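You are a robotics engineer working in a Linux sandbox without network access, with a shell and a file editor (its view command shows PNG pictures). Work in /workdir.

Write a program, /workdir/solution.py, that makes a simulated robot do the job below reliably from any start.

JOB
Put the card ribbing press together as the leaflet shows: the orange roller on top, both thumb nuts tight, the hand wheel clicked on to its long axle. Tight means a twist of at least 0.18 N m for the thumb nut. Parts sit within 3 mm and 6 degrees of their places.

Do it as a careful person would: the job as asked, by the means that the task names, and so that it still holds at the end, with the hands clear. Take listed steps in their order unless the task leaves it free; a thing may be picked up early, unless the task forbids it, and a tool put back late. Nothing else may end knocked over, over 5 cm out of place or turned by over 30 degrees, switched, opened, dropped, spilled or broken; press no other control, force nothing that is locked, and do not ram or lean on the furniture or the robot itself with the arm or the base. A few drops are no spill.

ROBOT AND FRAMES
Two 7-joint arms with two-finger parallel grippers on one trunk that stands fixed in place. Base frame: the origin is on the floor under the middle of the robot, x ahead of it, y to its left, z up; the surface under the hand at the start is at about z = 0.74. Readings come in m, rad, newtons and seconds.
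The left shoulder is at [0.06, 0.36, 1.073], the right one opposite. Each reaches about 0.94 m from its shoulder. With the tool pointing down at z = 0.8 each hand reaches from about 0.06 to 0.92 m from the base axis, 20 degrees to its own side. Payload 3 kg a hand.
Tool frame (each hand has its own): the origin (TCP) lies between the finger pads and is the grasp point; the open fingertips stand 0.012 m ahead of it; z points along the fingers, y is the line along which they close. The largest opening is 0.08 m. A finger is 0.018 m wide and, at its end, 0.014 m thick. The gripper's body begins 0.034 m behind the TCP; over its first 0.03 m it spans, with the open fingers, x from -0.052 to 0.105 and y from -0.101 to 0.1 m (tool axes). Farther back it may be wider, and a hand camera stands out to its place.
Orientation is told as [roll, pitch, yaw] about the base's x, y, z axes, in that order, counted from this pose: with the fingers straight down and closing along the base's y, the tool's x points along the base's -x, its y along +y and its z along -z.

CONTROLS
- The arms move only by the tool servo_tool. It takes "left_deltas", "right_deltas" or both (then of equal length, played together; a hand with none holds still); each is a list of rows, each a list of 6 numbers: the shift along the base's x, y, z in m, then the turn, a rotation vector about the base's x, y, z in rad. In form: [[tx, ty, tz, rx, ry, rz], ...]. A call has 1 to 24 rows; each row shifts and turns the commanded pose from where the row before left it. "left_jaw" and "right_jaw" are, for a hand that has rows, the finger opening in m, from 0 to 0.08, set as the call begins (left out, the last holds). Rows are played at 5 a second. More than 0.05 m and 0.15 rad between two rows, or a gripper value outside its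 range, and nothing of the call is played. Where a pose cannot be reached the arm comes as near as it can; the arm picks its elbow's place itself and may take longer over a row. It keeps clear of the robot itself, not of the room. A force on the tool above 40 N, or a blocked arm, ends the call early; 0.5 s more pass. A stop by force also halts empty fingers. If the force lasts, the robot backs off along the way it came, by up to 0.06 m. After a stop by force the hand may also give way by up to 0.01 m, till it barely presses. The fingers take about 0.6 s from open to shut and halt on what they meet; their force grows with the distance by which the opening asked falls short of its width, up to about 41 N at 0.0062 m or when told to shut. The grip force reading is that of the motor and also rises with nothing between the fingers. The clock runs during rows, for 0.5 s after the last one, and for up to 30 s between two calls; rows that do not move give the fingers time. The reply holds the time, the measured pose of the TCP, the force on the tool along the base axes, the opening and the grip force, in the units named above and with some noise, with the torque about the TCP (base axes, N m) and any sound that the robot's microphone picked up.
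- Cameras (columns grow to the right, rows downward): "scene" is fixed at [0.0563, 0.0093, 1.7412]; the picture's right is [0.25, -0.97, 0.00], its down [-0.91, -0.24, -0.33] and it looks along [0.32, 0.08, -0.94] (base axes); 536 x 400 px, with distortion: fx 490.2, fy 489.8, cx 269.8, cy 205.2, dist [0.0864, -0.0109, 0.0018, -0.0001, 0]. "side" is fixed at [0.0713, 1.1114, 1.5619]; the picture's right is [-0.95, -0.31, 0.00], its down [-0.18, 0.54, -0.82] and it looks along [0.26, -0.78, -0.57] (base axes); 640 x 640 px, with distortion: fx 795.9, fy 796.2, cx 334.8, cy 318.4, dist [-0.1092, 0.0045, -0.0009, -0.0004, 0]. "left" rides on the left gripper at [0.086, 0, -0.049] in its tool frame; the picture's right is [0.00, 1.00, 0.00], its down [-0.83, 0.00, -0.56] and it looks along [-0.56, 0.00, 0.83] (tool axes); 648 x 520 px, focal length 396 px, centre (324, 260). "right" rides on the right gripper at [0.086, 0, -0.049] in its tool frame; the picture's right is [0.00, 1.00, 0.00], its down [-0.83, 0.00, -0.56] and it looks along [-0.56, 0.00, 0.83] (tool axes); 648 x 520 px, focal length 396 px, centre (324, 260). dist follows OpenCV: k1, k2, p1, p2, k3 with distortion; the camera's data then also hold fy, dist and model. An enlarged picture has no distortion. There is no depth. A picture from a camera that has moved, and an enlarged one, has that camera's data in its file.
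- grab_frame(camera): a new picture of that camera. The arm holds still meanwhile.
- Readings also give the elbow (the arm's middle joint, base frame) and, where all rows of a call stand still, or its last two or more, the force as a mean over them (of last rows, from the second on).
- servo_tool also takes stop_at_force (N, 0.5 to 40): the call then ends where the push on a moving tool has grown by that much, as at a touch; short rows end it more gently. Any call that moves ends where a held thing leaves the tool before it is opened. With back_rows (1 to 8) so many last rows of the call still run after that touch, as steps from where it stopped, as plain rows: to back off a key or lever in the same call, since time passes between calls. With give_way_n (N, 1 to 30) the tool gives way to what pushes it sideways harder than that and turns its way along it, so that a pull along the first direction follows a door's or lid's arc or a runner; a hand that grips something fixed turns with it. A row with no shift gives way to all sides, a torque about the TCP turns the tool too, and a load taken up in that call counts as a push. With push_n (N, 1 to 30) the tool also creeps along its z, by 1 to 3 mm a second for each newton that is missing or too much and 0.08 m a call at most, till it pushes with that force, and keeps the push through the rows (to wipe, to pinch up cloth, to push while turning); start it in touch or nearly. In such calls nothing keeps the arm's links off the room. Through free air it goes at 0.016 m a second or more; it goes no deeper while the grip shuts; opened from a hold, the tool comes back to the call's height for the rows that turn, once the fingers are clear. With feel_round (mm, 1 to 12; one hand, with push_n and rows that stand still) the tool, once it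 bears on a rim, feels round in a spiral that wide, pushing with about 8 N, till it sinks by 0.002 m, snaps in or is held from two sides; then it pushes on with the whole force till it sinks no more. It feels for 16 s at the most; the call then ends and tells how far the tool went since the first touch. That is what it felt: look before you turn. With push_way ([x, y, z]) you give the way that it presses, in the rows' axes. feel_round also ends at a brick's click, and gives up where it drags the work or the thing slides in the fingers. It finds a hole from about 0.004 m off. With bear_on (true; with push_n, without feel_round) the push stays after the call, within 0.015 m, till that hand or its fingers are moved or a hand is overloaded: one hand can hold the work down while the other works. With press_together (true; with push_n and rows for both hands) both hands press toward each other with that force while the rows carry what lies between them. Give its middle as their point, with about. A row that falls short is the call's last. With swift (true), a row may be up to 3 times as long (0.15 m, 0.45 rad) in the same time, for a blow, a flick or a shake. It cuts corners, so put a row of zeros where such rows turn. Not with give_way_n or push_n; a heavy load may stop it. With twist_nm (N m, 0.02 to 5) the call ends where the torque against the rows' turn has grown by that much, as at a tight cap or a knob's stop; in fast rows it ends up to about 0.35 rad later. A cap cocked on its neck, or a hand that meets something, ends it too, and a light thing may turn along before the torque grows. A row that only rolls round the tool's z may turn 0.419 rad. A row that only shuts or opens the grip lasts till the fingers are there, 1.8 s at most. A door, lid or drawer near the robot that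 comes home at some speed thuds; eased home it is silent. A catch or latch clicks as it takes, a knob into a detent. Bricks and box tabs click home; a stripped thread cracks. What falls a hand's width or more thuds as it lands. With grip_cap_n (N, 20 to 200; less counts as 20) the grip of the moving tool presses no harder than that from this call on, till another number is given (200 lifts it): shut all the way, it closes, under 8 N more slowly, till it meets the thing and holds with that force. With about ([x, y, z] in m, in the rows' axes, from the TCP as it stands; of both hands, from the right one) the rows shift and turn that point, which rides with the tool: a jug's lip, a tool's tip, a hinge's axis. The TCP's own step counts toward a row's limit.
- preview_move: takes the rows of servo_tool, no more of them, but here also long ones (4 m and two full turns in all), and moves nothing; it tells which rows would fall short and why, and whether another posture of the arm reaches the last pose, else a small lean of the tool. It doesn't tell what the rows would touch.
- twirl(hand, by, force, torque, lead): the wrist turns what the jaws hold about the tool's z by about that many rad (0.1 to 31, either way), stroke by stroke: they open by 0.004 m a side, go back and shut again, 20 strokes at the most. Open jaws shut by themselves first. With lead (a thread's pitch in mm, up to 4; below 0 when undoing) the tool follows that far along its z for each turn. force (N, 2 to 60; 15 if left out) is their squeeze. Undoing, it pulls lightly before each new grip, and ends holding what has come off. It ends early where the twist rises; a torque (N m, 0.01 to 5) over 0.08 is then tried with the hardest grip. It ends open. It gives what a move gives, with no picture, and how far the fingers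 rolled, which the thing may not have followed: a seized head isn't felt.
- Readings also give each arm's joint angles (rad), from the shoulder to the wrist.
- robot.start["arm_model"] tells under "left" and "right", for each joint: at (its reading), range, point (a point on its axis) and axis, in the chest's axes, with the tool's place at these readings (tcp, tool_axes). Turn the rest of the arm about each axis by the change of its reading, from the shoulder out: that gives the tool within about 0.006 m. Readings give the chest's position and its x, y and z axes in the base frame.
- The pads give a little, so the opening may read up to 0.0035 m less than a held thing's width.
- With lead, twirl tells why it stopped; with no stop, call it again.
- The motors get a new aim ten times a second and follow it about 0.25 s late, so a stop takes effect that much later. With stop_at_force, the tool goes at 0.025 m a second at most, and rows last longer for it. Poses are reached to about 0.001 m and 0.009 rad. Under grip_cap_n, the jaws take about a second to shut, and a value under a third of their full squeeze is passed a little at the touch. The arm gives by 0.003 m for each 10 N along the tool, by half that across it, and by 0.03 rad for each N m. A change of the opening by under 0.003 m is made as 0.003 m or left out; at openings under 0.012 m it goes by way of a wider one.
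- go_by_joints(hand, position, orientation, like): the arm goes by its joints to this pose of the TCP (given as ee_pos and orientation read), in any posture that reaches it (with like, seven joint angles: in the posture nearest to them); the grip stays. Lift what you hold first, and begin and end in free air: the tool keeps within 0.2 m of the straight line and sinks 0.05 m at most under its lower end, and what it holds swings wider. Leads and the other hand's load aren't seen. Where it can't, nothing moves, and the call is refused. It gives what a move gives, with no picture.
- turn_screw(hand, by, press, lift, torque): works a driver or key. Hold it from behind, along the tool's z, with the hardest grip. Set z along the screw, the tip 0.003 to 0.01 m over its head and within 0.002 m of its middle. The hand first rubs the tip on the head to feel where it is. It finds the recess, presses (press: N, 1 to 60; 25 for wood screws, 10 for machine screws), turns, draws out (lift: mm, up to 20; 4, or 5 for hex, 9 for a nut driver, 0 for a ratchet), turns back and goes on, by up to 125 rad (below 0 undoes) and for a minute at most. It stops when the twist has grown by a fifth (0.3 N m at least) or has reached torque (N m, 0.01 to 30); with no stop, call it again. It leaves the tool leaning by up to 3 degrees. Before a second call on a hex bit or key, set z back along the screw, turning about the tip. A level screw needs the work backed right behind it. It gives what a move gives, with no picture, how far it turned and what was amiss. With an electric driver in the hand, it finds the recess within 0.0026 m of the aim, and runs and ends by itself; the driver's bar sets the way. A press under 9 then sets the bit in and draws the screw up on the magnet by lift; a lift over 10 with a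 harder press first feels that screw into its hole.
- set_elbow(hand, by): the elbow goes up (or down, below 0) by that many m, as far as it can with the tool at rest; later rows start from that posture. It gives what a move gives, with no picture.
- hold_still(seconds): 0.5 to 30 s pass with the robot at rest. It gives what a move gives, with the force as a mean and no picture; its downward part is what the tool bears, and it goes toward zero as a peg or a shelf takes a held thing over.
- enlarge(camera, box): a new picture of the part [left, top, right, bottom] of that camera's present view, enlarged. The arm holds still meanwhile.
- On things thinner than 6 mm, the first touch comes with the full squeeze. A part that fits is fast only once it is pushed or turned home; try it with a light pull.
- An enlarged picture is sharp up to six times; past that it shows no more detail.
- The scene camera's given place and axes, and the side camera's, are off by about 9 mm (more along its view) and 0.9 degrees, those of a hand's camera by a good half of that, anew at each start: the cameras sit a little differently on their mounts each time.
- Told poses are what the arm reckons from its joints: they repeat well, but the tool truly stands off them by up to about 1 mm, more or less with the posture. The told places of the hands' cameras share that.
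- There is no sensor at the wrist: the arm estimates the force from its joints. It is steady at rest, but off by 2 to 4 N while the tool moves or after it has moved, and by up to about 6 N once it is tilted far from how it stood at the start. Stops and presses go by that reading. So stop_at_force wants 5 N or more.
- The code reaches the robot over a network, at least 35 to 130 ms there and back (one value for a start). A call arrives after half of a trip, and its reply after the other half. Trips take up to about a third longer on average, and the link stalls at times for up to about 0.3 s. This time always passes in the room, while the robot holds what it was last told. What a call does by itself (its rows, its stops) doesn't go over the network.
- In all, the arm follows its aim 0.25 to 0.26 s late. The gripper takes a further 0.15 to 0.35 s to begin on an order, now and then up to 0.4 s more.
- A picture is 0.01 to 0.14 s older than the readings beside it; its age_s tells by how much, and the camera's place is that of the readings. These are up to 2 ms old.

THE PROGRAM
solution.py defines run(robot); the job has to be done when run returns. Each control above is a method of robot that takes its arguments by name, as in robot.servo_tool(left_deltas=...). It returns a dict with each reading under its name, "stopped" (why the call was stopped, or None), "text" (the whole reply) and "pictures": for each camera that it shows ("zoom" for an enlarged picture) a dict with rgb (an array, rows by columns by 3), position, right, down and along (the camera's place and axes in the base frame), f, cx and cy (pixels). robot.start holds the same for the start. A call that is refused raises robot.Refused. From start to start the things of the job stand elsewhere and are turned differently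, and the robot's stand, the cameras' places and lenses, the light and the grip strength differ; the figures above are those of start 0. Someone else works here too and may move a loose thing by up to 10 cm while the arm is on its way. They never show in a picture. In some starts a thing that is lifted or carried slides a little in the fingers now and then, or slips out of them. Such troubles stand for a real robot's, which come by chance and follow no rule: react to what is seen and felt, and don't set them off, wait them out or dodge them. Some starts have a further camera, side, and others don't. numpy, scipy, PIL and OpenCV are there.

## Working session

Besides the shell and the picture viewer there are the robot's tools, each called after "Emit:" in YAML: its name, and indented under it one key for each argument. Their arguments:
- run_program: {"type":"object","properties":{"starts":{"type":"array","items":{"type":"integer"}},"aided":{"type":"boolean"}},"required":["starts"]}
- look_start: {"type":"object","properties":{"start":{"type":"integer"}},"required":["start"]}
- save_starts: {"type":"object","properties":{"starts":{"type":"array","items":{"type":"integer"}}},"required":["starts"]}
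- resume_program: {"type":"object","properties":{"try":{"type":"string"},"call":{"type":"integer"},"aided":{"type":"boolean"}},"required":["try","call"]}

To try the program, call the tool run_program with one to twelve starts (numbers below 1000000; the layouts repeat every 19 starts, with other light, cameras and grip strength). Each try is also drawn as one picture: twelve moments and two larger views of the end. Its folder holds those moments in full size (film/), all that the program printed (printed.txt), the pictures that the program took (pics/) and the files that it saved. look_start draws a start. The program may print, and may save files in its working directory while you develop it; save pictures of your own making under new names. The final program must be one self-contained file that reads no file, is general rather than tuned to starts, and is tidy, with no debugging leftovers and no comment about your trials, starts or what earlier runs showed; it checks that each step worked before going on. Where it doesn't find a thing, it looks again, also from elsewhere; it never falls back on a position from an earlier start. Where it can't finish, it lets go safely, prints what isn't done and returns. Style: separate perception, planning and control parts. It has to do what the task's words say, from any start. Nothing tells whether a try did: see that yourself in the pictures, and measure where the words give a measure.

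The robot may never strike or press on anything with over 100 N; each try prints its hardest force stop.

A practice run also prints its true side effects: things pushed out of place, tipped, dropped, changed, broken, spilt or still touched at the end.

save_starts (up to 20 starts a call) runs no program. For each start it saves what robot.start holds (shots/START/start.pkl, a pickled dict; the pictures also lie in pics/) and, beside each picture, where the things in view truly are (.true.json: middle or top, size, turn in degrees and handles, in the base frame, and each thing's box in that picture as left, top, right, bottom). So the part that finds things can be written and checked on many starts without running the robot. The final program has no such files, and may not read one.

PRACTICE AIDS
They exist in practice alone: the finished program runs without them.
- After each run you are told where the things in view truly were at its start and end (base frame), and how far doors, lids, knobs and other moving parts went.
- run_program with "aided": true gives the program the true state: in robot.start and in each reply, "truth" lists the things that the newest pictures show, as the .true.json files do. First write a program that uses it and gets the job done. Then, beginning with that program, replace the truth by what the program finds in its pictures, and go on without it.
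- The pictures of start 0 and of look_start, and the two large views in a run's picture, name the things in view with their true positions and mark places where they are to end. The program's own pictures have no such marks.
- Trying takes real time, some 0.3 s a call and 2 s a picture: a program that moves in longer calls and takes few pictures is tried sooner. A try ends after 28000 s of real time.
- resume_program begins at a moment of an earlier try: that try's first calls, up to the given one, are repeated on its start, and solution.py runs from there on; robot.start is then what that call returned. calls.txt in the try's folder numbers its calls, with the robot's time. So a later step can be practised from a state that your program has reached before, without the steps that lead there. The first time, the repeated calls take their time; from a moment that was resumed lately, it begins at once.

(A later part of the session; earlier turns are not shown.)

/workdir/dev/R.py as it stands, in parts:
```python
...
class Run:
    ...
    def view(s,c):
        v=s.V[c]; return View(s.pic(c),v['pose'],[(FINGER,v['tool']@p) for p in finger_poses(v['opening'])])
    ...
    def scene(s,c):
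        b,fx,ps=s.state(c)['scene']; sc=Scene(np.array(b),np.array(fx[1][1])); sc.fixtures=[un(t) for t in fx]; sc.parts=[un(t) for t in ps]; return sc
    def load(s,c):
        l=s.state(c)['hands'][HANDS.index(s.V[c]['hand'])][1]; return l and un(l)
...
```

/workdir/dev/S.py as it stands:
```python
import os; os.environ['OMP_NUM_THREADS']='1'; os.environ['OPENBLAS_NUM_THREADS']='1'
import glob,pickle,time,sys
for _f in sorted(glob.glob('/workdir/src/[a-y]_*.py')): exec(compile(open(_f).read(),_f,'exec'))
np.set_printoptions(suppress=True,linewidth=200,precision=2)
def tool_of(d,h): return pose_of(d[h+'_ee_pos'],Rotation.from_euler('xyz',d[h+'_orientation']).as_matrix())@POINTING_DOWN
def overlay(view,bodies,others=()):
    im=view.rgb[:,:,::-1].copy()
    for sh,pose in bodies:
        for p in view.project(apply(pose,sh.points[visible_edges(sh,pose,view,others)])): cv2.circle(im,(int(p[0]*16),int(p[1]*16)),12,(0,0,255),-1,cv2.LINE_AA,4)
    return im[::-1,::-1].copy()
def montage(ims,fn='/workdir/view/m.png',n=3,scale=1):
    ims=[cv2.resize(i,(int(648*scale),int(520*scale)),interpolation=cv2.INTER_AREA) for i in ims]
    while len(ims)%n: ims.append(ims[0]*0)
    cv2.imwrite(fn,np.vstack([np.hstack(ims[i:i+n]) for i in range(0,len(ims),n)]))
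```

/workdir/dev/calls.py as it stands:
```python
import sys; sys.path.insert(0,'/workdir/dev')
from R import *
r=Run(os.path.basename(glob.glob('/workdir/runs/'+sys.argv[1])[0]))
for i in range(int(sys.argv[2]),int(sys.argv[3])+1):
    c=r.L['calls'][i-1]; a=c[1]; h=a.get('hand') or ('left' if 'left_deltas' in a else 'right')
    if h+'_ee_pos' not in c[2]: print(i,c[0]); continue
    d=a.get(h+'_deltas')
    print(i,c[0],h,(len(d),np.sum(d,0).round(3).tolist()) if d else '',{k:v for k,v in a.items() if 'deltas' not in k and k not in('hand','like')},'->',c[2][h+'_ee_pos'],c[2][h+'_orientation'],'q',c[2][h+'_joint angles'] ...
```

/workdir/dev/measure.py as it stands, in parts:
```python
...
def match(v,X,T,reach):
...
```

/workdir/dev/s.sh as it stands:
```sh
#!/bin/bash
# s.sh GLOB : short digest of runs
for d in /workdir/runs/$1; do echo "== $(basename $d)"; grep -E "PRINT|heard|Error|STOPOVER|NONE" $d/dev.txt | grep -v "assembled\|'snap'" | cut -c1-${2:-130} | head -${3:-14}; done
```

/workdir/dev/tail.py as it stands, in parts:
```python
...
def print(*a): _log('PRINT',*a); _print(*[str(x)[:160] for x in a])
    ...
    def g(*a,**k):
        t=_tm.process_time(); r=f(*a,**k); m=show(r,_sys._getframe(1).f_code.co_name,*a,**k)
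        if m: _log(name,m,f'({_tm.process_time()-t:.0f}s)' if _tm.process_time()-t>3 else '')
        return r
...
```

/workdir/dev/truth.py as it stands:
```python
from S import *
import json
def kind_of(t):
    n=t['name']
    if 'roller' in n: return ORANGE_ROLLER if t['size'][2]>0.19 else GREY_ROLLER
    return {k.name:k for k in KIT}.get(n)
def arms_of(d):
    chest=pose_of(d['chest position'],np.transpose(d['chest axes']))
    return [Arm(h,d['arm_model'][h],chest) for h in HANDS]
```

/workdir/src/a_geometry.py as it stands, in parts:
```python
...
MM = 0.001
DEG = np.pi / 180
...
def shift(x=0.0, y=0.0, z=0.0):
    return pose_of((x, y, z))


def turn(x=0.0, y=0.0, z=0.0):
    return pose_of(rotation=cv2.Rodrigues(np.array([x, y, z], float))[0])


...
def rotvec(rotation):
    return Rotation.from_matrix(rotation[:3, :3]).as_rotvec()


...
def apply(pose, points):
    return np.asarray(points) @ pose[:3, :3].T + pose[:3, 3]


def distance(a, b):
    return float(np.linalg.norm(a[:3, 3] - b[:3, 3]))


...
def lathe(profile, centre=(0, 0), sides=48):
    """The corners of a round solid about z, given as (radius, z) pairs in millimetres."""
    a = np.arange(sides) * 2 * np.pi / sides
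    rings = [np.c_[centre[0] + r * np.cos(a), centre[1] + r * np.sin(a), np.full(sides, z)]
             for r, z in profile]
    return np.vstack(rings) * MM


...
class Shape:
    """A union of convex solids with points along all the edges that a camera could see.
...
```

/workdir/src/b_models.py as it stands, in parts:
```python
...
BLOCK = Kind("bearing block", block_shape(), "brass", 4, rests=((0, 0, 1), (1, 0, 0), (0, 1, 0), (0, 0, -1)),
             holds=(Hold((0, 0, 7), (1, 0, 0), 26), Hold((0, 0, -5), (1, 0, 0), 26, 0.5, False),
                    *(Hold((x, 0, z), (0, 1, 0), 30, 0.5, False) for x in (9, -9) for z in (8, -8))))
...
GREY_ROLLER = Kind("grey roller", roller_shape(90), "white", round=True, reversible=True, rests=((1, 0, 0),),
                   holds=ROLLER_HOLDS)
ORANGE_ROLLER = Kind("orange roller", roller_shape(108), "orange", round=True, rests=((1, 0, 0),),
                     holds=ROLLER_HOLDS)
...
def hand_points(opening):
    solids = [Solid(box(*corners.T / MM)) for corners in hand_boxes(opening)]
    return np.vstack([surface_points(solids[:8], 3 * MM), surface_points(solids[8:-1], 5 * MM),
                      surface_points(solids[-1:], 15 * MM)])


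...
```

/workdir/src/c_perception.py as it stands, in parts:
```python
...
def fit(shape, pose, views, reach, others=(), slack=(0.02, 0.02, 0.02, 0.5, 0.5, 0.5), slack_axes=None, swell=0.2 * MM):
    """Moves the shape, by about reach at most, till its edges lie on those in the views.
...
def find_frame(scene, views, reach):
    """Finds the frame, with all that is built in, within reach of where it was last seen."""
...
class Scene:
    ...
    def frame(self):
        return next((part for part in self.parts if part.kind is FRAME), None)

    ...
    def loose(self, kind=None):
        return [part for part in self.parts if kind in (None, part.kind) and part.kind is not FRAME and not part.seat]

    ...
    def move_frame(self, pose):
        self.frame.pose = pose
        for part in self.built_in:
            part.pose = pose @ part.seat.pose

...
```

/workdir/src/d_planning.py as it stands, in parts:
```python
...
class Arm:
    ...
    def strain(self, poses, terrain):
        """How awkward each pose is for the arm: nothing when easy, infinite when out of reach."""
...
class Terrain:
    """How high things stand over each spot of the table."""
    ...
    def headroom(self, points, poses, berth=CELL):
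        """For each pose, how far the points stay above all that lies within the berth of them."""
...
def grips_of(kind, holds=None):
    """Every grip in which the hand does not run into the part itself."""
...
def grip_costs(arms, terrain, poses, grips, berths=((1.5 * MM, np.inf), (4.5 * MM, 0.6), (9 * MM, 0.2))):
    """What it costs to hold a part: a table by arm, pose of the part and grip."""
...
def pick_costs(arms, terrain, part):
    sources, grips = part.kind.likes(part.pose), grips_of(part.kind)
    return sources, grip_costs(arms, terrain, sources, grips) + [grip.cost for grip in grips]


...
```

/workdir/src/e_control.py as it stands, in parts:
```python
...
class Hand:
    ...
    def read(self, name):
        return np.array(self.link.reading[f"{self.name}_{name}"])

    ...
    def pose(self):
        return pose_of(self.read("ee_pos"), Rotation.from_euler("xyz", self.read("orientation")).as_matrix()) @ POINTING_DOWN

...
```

```bash
cd /workdir; dev/s.sh '014*' 120 16
```

```text
== 014_start38
[113 183s] PRINT Setback: the feed platform is not where it was
[181 287s] plan_transfer hand wheel 4.1 left hold (0, 0, 0) gc 0.0 tilt 1 0 slide 0 STOPOVER (4s)
== 014_start43
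[84 150s] PRINT Setback: the frame is not where it was
[168 288s] PRINT Setback: stopped in row 5 (right hand): the held thing left the tool
[197 336s] PRINT Setback: stopped in row 5 (right hand): the held thing left the tool
[235 397s] plan_transfer bearing block 7.7 right hold (-9, 0, -8) gc 0.5 tilt 1 0 slide 0 STOPOVER (16s)
[249 438s] plan_transfer bearing block 5.0 left hold (9, 0, 8) gc 0.5 tilt 30 60 slide 0 STOPOVER (4s)
[285 514s] plan_transfer NONE (10s)
[285 514s] plan_transfer hand wheel 5.7 left hold (0, 0, 0) gc 0.0 tilt 1 0 slide 0 STOPOVER (4s)
[382 1019s] plan_transfer hand wheel 6.0 left hold (0, 0, 0) gc 0.0 tilt 1 0 slide 0 STOPOVER (4s)
== 014_start46
[154 262s] PRINT Setback: the bearing block is not where it was
[193 320s] plan_transfer hand wheel 3.7 right hold (0, 0, 0) gc 0.0 tilt 1 0 slide 0 STOPOVER (4s)
[254 592s] plan_transfer thumb nut 3.8 left hold (0, 0, 5.5) gc 0.9 tilt 1 15 slide 0 STOPOVER 
== 014_start50
[46 67s]   extra {'heard': 'thud'}
[46 67s] PRINT Setback: stopped in row 12 (left hand): the held thing left the tool
[83 122s] PRINT Setback: stopped in row 10 (right hand): the held thing left the tool
[180 282s] plan_transfer feed platform 3.9 right hold (54.2, 8, 26.5) gc 0.3 tilt 3 3 slide 0 STOPOVER (13s)
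[218 360s] PRINT Setback: stopped in row 5 (left hand): the held thing left the tool
[249 400s] PRINT Setback: stopped in row 6 (left hand): the held thing left the tool
[286 450s] plan_transfer NONE (17s)
[286 450s] PRINT Setback: there is no way to take the part
[303 474s] plan_transfer NONE (18s)
[303 474s] PRINT Setback: there is no way to take the part
[318 507s] plan_transfer NONE (19s)
[318 507s] PRINT Setback: there is no way to take the part
[334 540s] plan_transfer NONE (18s)
[334 540s] PRINT Setback: there is no way to take the part
[350 573s] plan_transfer NONE (17s)
[350 573s] PRINT Setback: there is no way to take the part
== 014_start51
[155 258s] plan_transfer NONE (10s)
[155 258s] plan_transfer hand wheel 7.6 right hold (0, 0, 0) gc 0.0 tilt 1 0 slide 0 STOPOVER (4s)
[246 749s] plan_transfer hand wheel 8.4 right hold (0, 0, 0) gc 0.0 tilt 1 0 slide 0 STOPOVER (4s)
[274 816s] plan_brace NONE 
[274 816s] PRINT Setback: there is no way to hold the press
[287 845s] plan_transfer hand wheel 13.7 left hold (0, 0, 0) gc 0.0 tilt 1 0 slide 0 STOPOVER (9s)
[302 895s] plan_transfer hand wheel 11.7 left hold (0, 0, 0) gc 0.9 tilt 60 30 slide 0 STOPOVER (9s)
[304 906s] plan_transfer hand wheel 11.7 left hold (0, 0, 0) gc 0.9 tilt 60 30 slide 0 STOPOVER (9s)
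== 014_start54
[148 252s] PRINT Setback: stopped in row 5 (left hand): the held thing left the tool
[176 296s] PRINT Setback: stopped in row 4 (left hand): the held thing left the tool
[193 308s] plan_transfer bearing block 7.5 left hold (9, 0, -8) gc 0.5 tilt 0 0 slide 0 STOPOVER (14s)
[208 365s] plan_transfer bearing block 4.7 left hold (9, 0, 8) gc 0.5 tilt 30 60 slide 0 STOPOVER (4s)
[242 433s] plan_transfer NONE (10s)
[242 433s] plan_transfer hand wheel 6.1 left hold (0, 0, 0) gc 0.0 tilt 1 0 slide 0 STOPOVER (4s)
[269 514s] PRINT Setback: stopped in row 5 (left hand): the held thing left the tool
[315 590s] PRINT Setback: stopped in row 7 (left hand): the held thing left the tool
[392 1048s] plan_transfer hand wheel 6.9 left hold (0, 0, 0) gc 0.0 tilt 1 0 slide 0 STOPOVER 
[422 1121s] plan_brace NONE 
[422 1121s] PRINT Setback: there is no way to hold the press
```

```bash
cd /workdir && for s in 43 54 50; do grep -B7 "PRINT.*held thing" runs/014_start$s/dev.txt | grep -E "plan_transfer|set_jaw|PRINT|find_in_hand" | cut -c1-110; done; cd dev; python calls.py 014_start50 44 48 | cut -c1-330;  python calls.py 014_start50 247 252 | cut -c1-330
```

```text
[161 278s] plan_transfer bearing block 0.0 right hold (0, 0, 7) gc 0.0 tilt 0 0 slide 0  
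[167 287s] set_jaw right 25.9 33.4N 
[168 288s] PRINT Setback: stopped in row 5 (right hand): the held thing left the tool
[189 308s] plan_transfer bearing block 0.0 right hold (0, 0, 7) gc 0.0 tilt 0 0 slide 0  
[196 335s] set_jaw right 25.9 33.0N 
[197 336s] PRINT Setback: stopped in row 5 (right hand): the held thing left the tool
[141 240s] plan_transfer bearing block 1.2 left hold (0, 0, 7) gc 0.0 tilt 11 30 slide 4  
[147 251s] set_jaw left 26.0 32.0N 
[148 252s] PRINT Setback: stopped in row 5 (left hand): the held thing left the tool
[166 264s] plan_transfer bearing block 0.7 left hold (0, 0, 7) gc 0.0 tilt 4 15 slide 4  
[173 293s] set_jaw left 25.9 32.4N 
[175 294s] find_in_hand block m=0.88 n=236 d=0.4/0.7  
[176 296s] PRINT Setback: stopped in row 4 (left hand): the held thing left the tool
[261 497s] plan_transfer top plate 3.1 left hold (-45, 0, 4.5) gc 1.5 tilt 30 30 slide 0  
[268 512s] set_jaw left 55.9 32.0N 
[269 514s] PRINT Setback: stopped in row 5 (left hand): the held thing left the tool
[306 575s] plan_transfer thumb nut 0.0 left hold (0, 0, 5.5) gc 0.0 tilt 2 0 slide 0  
[312 586s] set_jaw left 25.2 31.8N 
[314 587s] find_in_hand nut m=0.98 n=82 d=0.4/0.3  
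[315 590s] PRINT Setback: stopped in row 7 (left hand): the held thing left the tool
[43 63s] set_jaw left 25.9 24.9N 
[45 64s] find_in_hand block m=0.85 n=262 d=0.3/0.2  
[46 67s] PRINT Setback: stopped in row 12 (left hand): the held thing left the tool
[72 75s] plan_transfer bearing block 1.2 right hold (0, 0, 7) gc 0.0 tilt 0 0 slide 26  
[80 117s] set_jaw right 25.9 24.9N 
[82 119s] find_in_hand block m=0.69 n=264 d=1.0/0.5  
[83 122s] PRINT Setback: stopped in row 10 (right hand): the held thing left the tool
[211 347s] plan_transfer bearing block 0.0 left hold (0, 0, 7) gc 0.0 tilt 0 0 slide 0  
[217 358s] set_jaw left 25.9 25.0N 
[218 360s] PRINT Setback: stopped in row 5 (left hand): the held thing left the tool
[239 370s] plan_transfer bearing block 0.0 left hold (0, 0, 7) gc 0.0 tilt 1 0 slide 0  
[246 396s] set_jaw left 25.9 25.0N 
[248 397s] find_in_hand block m=0.85 n=263 d=0.6/0.2  
[249 400s] PRINT Setback: stopped in row 6 (left hand): the held thing left the tool
44 servo_tool left (5, [0.0, 0.0, 0.025, 0.0, 0.0, 0.0]) {} -> [0.6732, 0.3044, 0.7981] [0.0, 0.004, -0.587] q [0.161, 0.62, -0.07, 1.948, 0.07, 0.579, -0.543] F [0.1, 0.0, -0.5] o 0.0259 
45 grab_frame
46 servo_tool left (17, [-0.079, -0.449, 0.119, -0.003, -0.001, 0.613]) {} -> [0.6575, -0.0196, 0.8835] [0.002, -0.002, -0.148] q [0.649, 0.703, -0.101, 1.534, 0.08, 0.909, 0.372] F [0.3, -1.5, 1.3] o 0.0 ['heard: thud', 'stopped in row 12 (left hand): the held thing left the tool; the commanded pose is now the measured one']
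47 servo_tool left (1, [0.0, 0.0, 0.0, 0.0, 0.0, 0.0]) {'left_jaw': 0.0} -> [0.6574, -0.0197, 0.8835] [0.0, 0.0, -0.15] q [0.648, 0.702, -0.099, 1.536, 0.08, 0.908, 0.37] F [0.6, 0.4, 0.9] o 0.0 
48 servo_tool left (13, [-0.171, 0.209, 0.334, 0.016, 0.243, 0.151]) {'left_jaw': 0.08} -> [0.486, 0.1901, 1.2179] [0.004, 0.239, 0.002] q [0.524, -0.171, -0.162, 1.848, 0.054, 1.688, 0.367] F [2.6, 1.0, 2.0] o 0.0797 
247 servo_tool left (5, [0.0, 0.0, 0.025, 0.0, 0.0, 0.0]) {} -> [0.5941, 0.1911, 0.7993] [-0.002, 0.002, -0.335] q [-0.059, 0.536, 0.34, 2.155, -0.358, 0.506, 0.216] F [1.3, -0.6, -0.2] o 0.0259 
248 grab_frame
249 servo_tool left (14, [-0.0, -0.335, 0.119, -0.001, -0.001, 0.356]) {} -> [0.6279, 0.0656, 0.8495] [0.007, 0.004, -0.195] q [0.12, 0.613, 0.386, 1.85, -0.332, 0.747, 0.494] F [1.6, 1.5, 1.2] o 0.0 ['stopped in row 6 (left hand): the held thing left the tool; the commanded pose is now the measured one']
250 servo_tool left (1, [0.0, 0.0, 0.0, 0.0, 0.0, 0.0]) {'left_jaw': 0.0} -> [0.6278, 0.0654, 0.8494] [0.005, 0.003, -0.196] q [0.12, 0.613, 0.386, 1.852, -0.332, 0.747, 0.494] F [-0.1, 1.5, -0.1] o 0.0 
251 servo_tool left (1, [0.0, 0.0, 0.0, 0.0, 0.0, 0.0]) {'left_jaw': 0.01} -> [0.6279, 0.0654, 0.8494] [0.005, 0.003, -0.196] q [0.12, 0.613, 0.386, 1.852, -0.332, 0.747, 0.494] F [-0.1, 1.4, -0.1] o 0.0101 
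252 servo_tool left (7, [0.0, 0.0, 0.06, 0.0, 0.0, 0.0]) {} -> [0.6281, 0.065, 0.9092] [0.005, 0.003, -0.196] q [0.096, 0.506, 0.421, 1.847, -0.274, 0.85, 0.457] F [0.6, -0.5, 0.0] o 0.0101 
```

View /workdir/runs/014_start50/film.png

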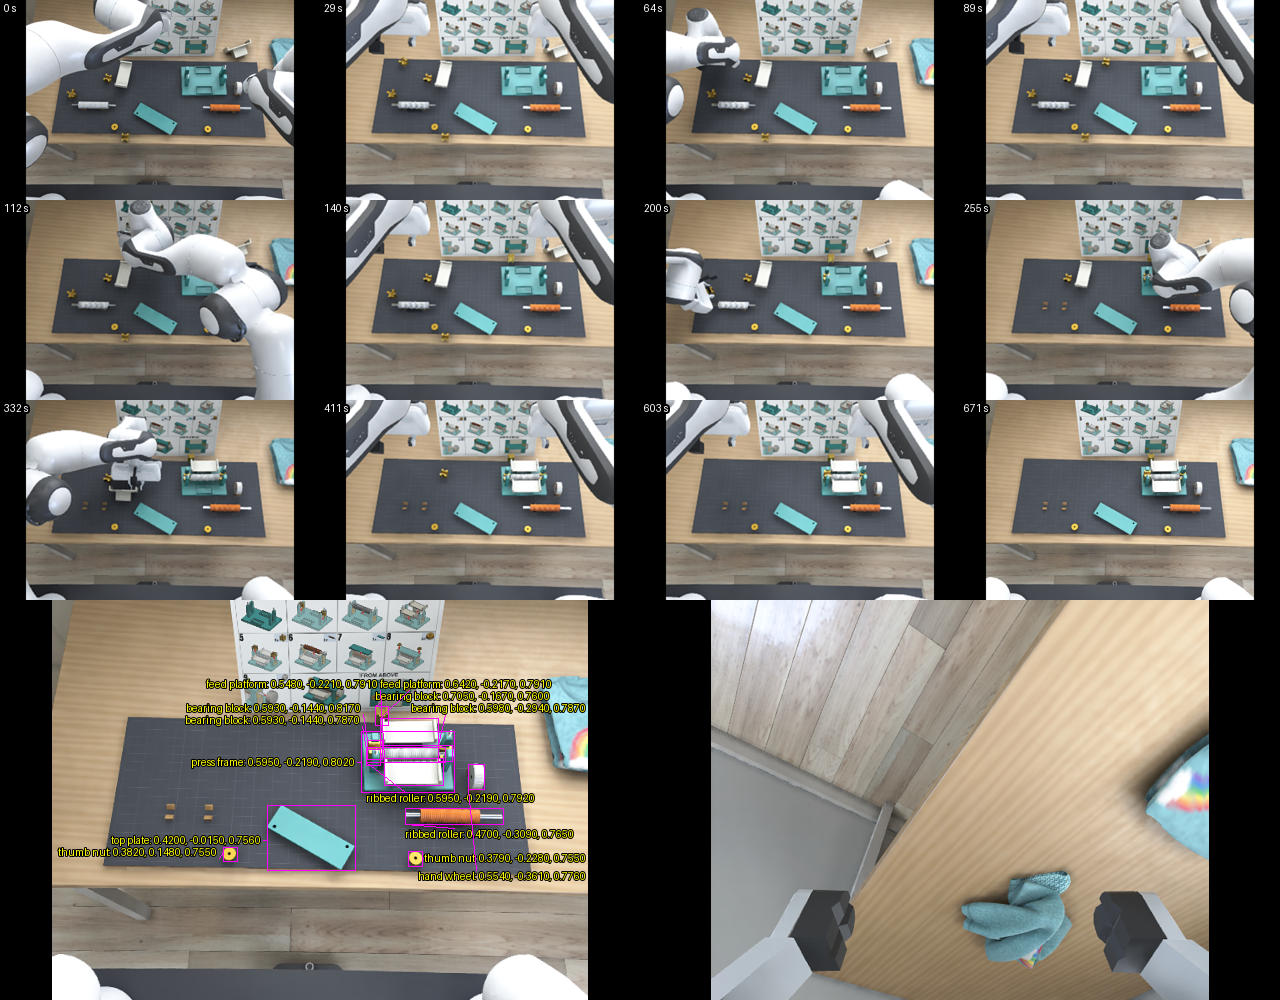

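```bash
cd /workdir/dev && grep -E "identify bearing" ../runs/014_start50/dev.txt | grep " 70[0-9]\." | cut -c1-110 | head -12; cat > t1.py <<'E'
from R import *
r=Run('014_start50'); sc=r.scene(286); p=sc.loose(BLOCK)[0]; print(p.pose, sc.leaflet[:3,3], sc.board[:3,3], rotvec(sc.leaflet)[2]/DEG)
T=Terrain(sc,[p]); G=grips_of(BLOCK)
src,c=pick_costs(r.arms,T,p); print('pick',np.sort(c.ravel())[:5])
for b in (((0,np.inf),),()):
    c=grip_costs(r.arms,T,src,G,berths=b); print(b,np.isfinite(c).sum())
tools=np.array([s@g.tool for s in src for g in G]); GG=G*2
h=np.array([T.headroom(hand_points(g.opening),[t])[0] for t,g in zip(tools,GG)])
for i in np.argsort(-h)[:12]:
    t=tools[i]; P=hand_points(GG[i].opening); hh=T.headroom(np.zeros((1,3)),[shift(*x) for x in apply(t,P)])
    print(round(h[i]*1000,1),GG[i].hold.point,t[:3,2],t[:3,0],P[hh.argmin()]*1000,[a.strain(t[None],T)[0].round(1) for a in r.arms])
E
python t1.py
```

```text
[103 130s] identify bearing block m=0.62 at [ 708. -167.  759.] tilt 117  
[236 370s] identify bearing block m=0.67 at [ 708. -168.  759.] tilt 118  
[266 410s] identify bearing block m=0.64 at [ 707. -167.  759.] tilt 117  
[300 474s] identify bearing block m=0.65 at [ 708. -167.  759.] tilt 117  
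[315 507s] identify bearing block m=0.66 at [ 707. -168.  759.] tilt 118  
[331 540s] identify bearing block m=0.66 at [ 707. -167.  759.] tilt 118  
[347 573s] identify bearing block m=0.68 at [ 708. -167.  759.] tilt 118  
[363 604s] identify bearing block m=0.67 at [ 707. -168.  759.] tilt 118  
[379 634s] identify bearing block m=0.65 at [ 707. -168.  759.] tilt 118  
[[ 0.03  0.46  0.89  0.71]
 [ 1.   -0.   -0.03 -0.17]
 [-0.01  0.89 -0.46  0.76]
 [ 0.    0.    0.    1.  ]] [ 0.72 -0.07  0.74] [ 0.53 -0.03  0.75] 1.4996748786392073
pick [inf inf inf inf inf]
((0, inf),) 0
() 76
-29.9 (0, 0, -5) [ 0.05 -0.01 -1.  ] [-1.    0.03 -0.05] [ 99.33  16.   -46.  ] [np.float64(inf), np.float64(0.0)]
-29.9 (0, 0, -5) [ 0.05 -0.01 -1.  ] [-1.    0.03 -0.05] [ 99.33  16.   -46.  ] [np.float64(inf), np.float64(0.0)]
-33.9 (0, 0, -5) [ 0.05 -0.01 -1.  ] [-1.    0.03 -0.05] [ 99.33  16.   -46.  ] [np.float64(inf), np.float64(0.0)]
-33.9 (0, 0, -5) [ 0.05 -0.01 -1.  ] [-1.    0.03 -0.05] [ 99.33  16.   -46.  ] [np.float64(inf), np.float64(0.0)]
-35.7 (0, 0, 7) [ 0.05 -0.01 -1.  ] [-1.    0.03 -0.05] [106.  16. -46.] [np.float64(inf), np.float64(0.0)]
-35.7 (0, 0, 7) [ 0.05 -0.01 -1.  ] [-1.    0.03 -0.05] [106.  16. -46.] [np.float64(inf), np.float64(0.0)]
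-39.7 (0, 0, 7) [ 0.05 -0.01 -1.  ] [-1.    0.03 -0.05] [106.  16. -46.] [np.float64(inf), np.float64(0.0)]
-39.7 (0, 0, 7) [ 0.05 -0.01 -1.  ] [-1.    0.03 -0.05] [106.  16. -46.] [np.float64(inf), np.float64(0.0)]
-41.3 (0, 0, -5) [-0.21 -0.01 -0.98] [-0.98  0.03  0.21] [-53.    19.   -54.09] [np.float64(inf), np.float64(0.0)]
-41.3 (0, 0, -5) [-0.21 -0.01 -0.98] [-0.98  0.03  0.21] [-53.    19.   -54.09] [np.float64(inf), np.float64(0.0)]
-41.3 (0, 0, -5) [ 0.3  -0.02 -0.95] [ 0.95 -0.02  0.3 ] [106. -16. -46.] [np.float64(0.5), np.float64(0.6)]
-41.3 (0, 0, -5) [ 0.3  -0.02 -0.95] [ 0.95 -0.02  0.3 ] [106. -16. -46.] [np.float64(0.5), np.float64(0.6)]
```

```bash
cd /workdir/dev && grep -E "^\[(7[4-9]|8[0-9]) " ../runs/014_start43/dev.txt | cut -c1-120; python o.py 014_start43 82 84
```

```text
[74 136s] find_again roller m=0.73 n=290 d=2.9/2.8  
[76 137s] fit roller m=0.71 n=590 d=0.3/0.1  
[77 140s] feel reach_for short 0.2 F [1.3 0.5 1. ] 
[78 141s] set_jaw left 28.4 32.8N 
[80 142s] find_in_hand roller m=0.62 n=224 d=1.3/0.3  
[82 147s] find_in_hand roller m=0.67 n=225 d=0.1/0.1  
[82 147s] find_frame frame m=0.55 n=465 d=1.1/0.1  
[84 150s] find_in_hand roller m=0.64 n=226 d=0.1/0.2  
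[84 150s] find_frame frame m=0.41 n=978 d=0.7/0.0  
[84 150s] PRINT Setback: the frame is not where it was
[85 153s] set_jaw left 28.4 32.7N 
[87 157s] find_in_hand roller m=0.73 n=222 d=0.6/0.6  
[88 160s] feel put_down short 1.7 F [ 1.  -1.2  4.2] 
```

View /workdir/view/m.png

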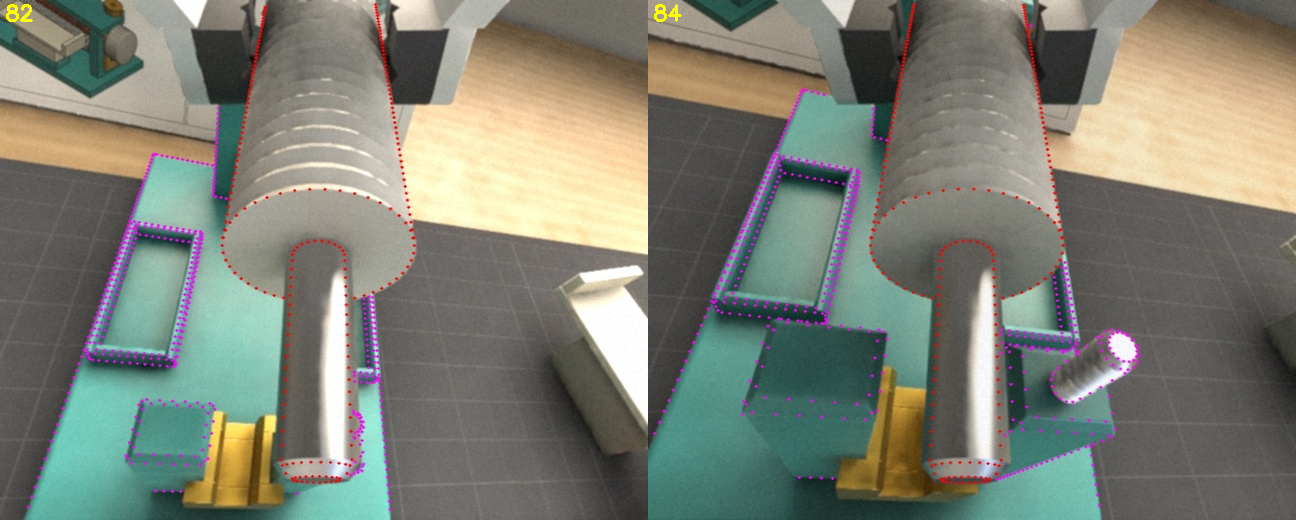

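```bash
cd /workdir/dev && cat > stats.py <<'E'
import re,glob,sys,collections,numpy as np
D=collections.defaultdict(list)
for g in sys.argv[1:]:
  for f in glob.glob(f'/workdir/runs/{g}/dev.txt'):
    for l in open(f):
        m=re.match(r'\[(\d+) \d+s\] (\w+) ([a-z ]+) m=([\d.]+)',l)
        if m: D[m[2],m[3].split()[-1]].append((float(m[4]),f.split('/')[-2].replace('_start',':')+'/'+m[1]))
for k,v in sorted(D.items()):
    v.sort(); print(*k,len(v),'med',v[len(v)//2][0],'low',' '.join(f'{a:.2f}({b})' for a,b in v[:2]),*[a for a,b in v[2:5]])
E
python stats.py '011*' '014*'
cat > t1.py <<'E'
from R import *
import re
rng=np.random.default_rng(0); out=[]
for n in ('014_start43','014_start38','014_start46'):
    r=Run(n)
    cs=[int(m) for m in re.findall(r'\[(\d+) \d+s\] find_frame',open(f'/workdir/runs/{n}/dev.txt').read())]
    for c in cs[::2]:
        if c not in r.V: continue
        sc=r.scene(c); v=r.view(c); l=r.load(c)
        if l: v.blockers.append((l.kind.shape,r.V[c]['tool']@l.pose))
        a=rng.uniform(0,6.3); d=rng.uniform(0.03,0.1); P=shift(d*np.cos(a),d*np.sin(a))@sc.frame.pose@turn(z=rng.uniform(-.2,.2)); sc.move_frame(P)
        f=find_frame(sc,[v],0.02); out.append((round(f.match,2),f.edges,round(distance(f.pose,P)*1000)))
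print(len(out),sorted(out)[::-1][:25])
E
python t1.py
```

```text
find_again block 61 med 0.77 low 0.00(011:20/40) 0.00(011:20/42) 0.0 0.0 0.0
find_again nut 20 med 0.91 low 0.22(014:43/323) 0.57(011:20/289) 0.69 0.72 0.77
find_again plate 9 med 0.99 low 0.98(014:38/205) 0.99(011:20/241) 0.99 0.99 0.99
find_again platform 25 med 0.85 low 0.09(014:38/113) 0.13(014:38/110) 0.7 0.75 0.77
find_again roller 19 med 0.83 low 0.73(014:43/74) 0.73(014:54/247) 0.74 0.76 0.76
find_again wheel 18 med 0.91 low 0.79(014:51/304) 0.81(014:51/306) 0.82 0.85 0.86
find_frame frame 382 med 0.7 low 0.27(014:43/206) 0.28(014:43/177) 0.41 0.44 0.45
find_in_hand block 130 med 0.84 low 0.69(014:50/82) 0.70(014:43/277) 0.73 0.74 0.75
find_in_hand nut 51 med 0.96 low 0.88(014:38/264) 0.91(014:38/227) 0.92 0.93 0.93
find_in_hand plate 24 med 0.96 low 0.86(014:38/213) 0.88(011:21/179) 0.88 0.88 0.89
find_in_hand platform 62 med 0.82 low 0.69(014:50/188) 0.70(011:21/94) 0.71 0.71 0.71
find_in_hand roller 58 med 0.77 low 0.43(014:38/77) 0.43(014:38/81) 0.45 0.62 0.64
find_in_hand wheel 66 med 0.93 low 0.77(014:51/312) 0.80(014:51/315) 0.8 0.81 0.81
find_in_seat block 38 med 0.8 low 0.68(014:43/50) 0.69(014:50/126) 0.71 0.71 0.72
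find_in_seat nut 16 med 0.95 low 0.88(014:38/254) 0.89(014:43/382) 0.91 0.92 0.93
find_in_seat plate 8 med 0.94 low 0.91(014:38/219) 0.92(011:24/249) 0.92 0.92 0.94
find_in_seat platform 20 med 0.88 low 0.77(011:20/135) 0.79(014:43/161) 0.8 0.81 0.83
find_in_seat roller 18 med 0.78 low 0.59(014:43/126) 0.64(011:20/118) 0.71 0.71 0.72
find_in_seat wheel 8 med 0.97 low 0.84(014:46/342) 0.92(011:21/277) 0.95 0.96 0.97
find_on_stud nut 54 med 0.95 low 0.83(011:20/317) 0.85(014:46/301) 0.91 0.91 0.91
fit block 52 med 0.81 low 0.64(014:54/198) 0.65(014:43/239) 0.7 0.7 0.74
fit nut 18 med 0.92 low 0.77(014:43/328) 0.83(014:43/357) 0.84 0.87 0.88
fit plate 9 med 1.0 low 0.98(011:21/173) 0.98(014:38/207) 0.98 0.99 1.0
fit platform 22 med 0.84 low 0.61(014:43/130) 0.64(011:24/140) 0.77 0.78 0.78
fit roller 19 med 0.81 low 0.70(014:43/114) 0.71(014:43/76) 0.76 0.76 0.77
fit wheel 17 med 0.86 low 0.70(014:51/308) 0.79(011:21/247) 0.83 0.83 0.85
identify block 79 med 0.83 low 0.60(014:43/105) 0.61(011:19/23) 0.61 0.61 0.62
identify frame 14 med 0.67 low 0.59(014:43/15) 0.59(014:46/15) 0.64 0.65 0.65
identify nut 66 med 0.89 low 0.12(014:46/32) 0.13(014:46/170) 0.81 0.82 0.84
identify plate 31 med 0.84 low 0.70(014:43/178) 0.71(014:43/207) 0.72 0.72 0.76
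identify platform 58 med 0.71 low 0.10(011:19/29) 0.14(014:50/107) 0.14 0.15 0.16
identify roller 46 med 0.7 low 0.35(014:46/29) 0.47(014:46/176) 0.48 0.53 0.53
identify wheel 194 med 0.23 low 0.04(011:24/23) 0.04(014:54/161) 0.05 0.05 0.06
64 [(0.44, 136, 27), (0.43, 110, 12), (0.37, 1107, 30), (0.37, 229, 23), (0.35, 287, 26), (0.34, 102, 24), (0.34, 76, 15), (0.28, 299, 22), (0.26, 322, 14), (0.25, 132, 17), (0.24, 201, 29), (0.24, 132, 9), (0.23, 432, 20), (0.23, 281, 13), (0.23, 178, 22), (0.22, 73, 27), (0.21, 346, 26), (0.21, 320, 22), (0.2, 740, 22), (0.2, 360, 20), (0.2, 232, 3), (0.19, 214, 28), (0.18, 348, 16), (0.16, 597, 23), (0.16, 207, 26)]
```

```bash
cd /workdir/dev && grep -E "^\[(7[0-9]|8[0-4]) " ../runs/014_start38/dev.txt | cut -c1-100; python - <<'E'
from S import *
montage([cv2.imread(f'/workdir/runs/014_start{s}/o{c:03d}.jpg') for s,c in ((38,77),(43,177),(43,323))],scale=0.7)
E
```

```text
[71 112s] find_again roller m=0.88 n=263 d=3.6/2.5  
[73 113s] fit roller m=0.87 n=521 d=0.3/0.0  
[74 116s] feel reach_for short 0.5 F [-0.3 -0.3 -0.8] 
[75 117s] set_jaw right 28.6 32.9N 
[77 119s] find_in_hand roller m=0.43 n=144 d=0.5/0.3  
[79 122s] find_in_hand roller m=0.45 n=143 d=0.1/0.1  
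[79 122s] find_frame frame m=0.49 n=543 d=0.6/0.4  
[81 125s] find_in_hand roller m=0.43 n=143 d=0.1/0.0  
[81 125s] find_frame frame m=0.45 n=890 d=0.2/0.1  
[82 130s] feel lower_in short 0.9 F [ 0.1 -0.8 -2.6] 
```

View /workdir/view/m.png

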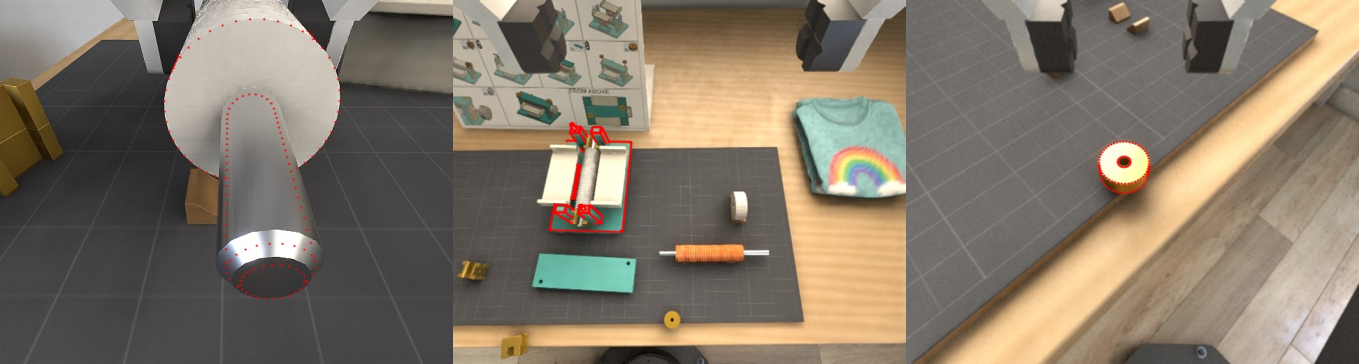

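```bash
cd /workdir/dev && cat > t1.py <<'E'
from R import *
import re
def shp(r,c,long_end):
    return Shape([lathe([(14.45, -60), (14.45, 60)])]+[lathe([(r, s * 60), (r, s * (end - c)), (r-c, s * end)], sides=24) for s, end in ((1, long_end), (-1, 90))])
cases=[]
for n in sorted(glob.glob('/workdir/runs/014*')):
    r=Run(os.path.basename(n))
    for c in [int(m) for m in re.findall(r'\[(\d+) \d+s\] find_in_hand roller',open(f'{n}/dev.txt').read())][::3]:
        l=r.load(c); cases.append((l.kind,r.V[c]['tool']@l.pose,r.view(c),0))
    for c in [int(m) for m in re.findall(r'\[(\d+) \d+s\] fit roller',open(f'{n}/dev.txt').read())]:
        p=min([p for p in r.scene(c).loose() if 'roller' in p.kind.name],key=lambda p:distance(p.pose,r.V[c]['tool'])); cases.append((p.kind,p.pose,r.view(c-2),1))
for rr,c in ((4,1.2),(4.6,1.2),(4.8,1.2),(5,1.2),(5,1.5),(5,2),(4.8,1.5)):
    S={GREY_ROLLER:shp(rr,c,90),ORANGE_ROLLER:shp(rr,c,108)}
    m=np.array([(fit(S[k],p,[v],1.5*MM,(),(0.002,)*3+(0.03,)*3).match,t) for k,p,v,t in cases])
    print(rr,c,[(m[m[:,1]==t,0].mean().round(2),m[m[:,1]==t,0].min().round(2)) for t in (0,1)])
E
python t1.py
```

```text
4 1.2 [(np.float64(0.75), np.float64(0.49)), (np.float64(0.81), np.float64(0.74))]
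4.6 1.2 [(np.float64(0.74), np.float64(0.66)), (np.float64(0.77), np.float64(0.72))]
4.8 1.2 [(np.float64(0.8), np.float64(0.7)), (np.float64(0.75), np.float64(0.69))]
5 1.2 [(np.float64(0.78), np.float64(0.67)), (np.float64(0.75), np.float64(0.68))]
5 1.5 [(np.float64(0.8), np.float64(0.68)), (np.float64(0.76), np.float64(0.67))]
5 2 [(np.float64(0.79), np.float64(0.7)), (np.float64(0.75), np.float64(0.68))]
4.8 1.5 [(np.float64(0.83), np.float64(0.71)), (np.float64(0.75), np.float64(0.68))]
```

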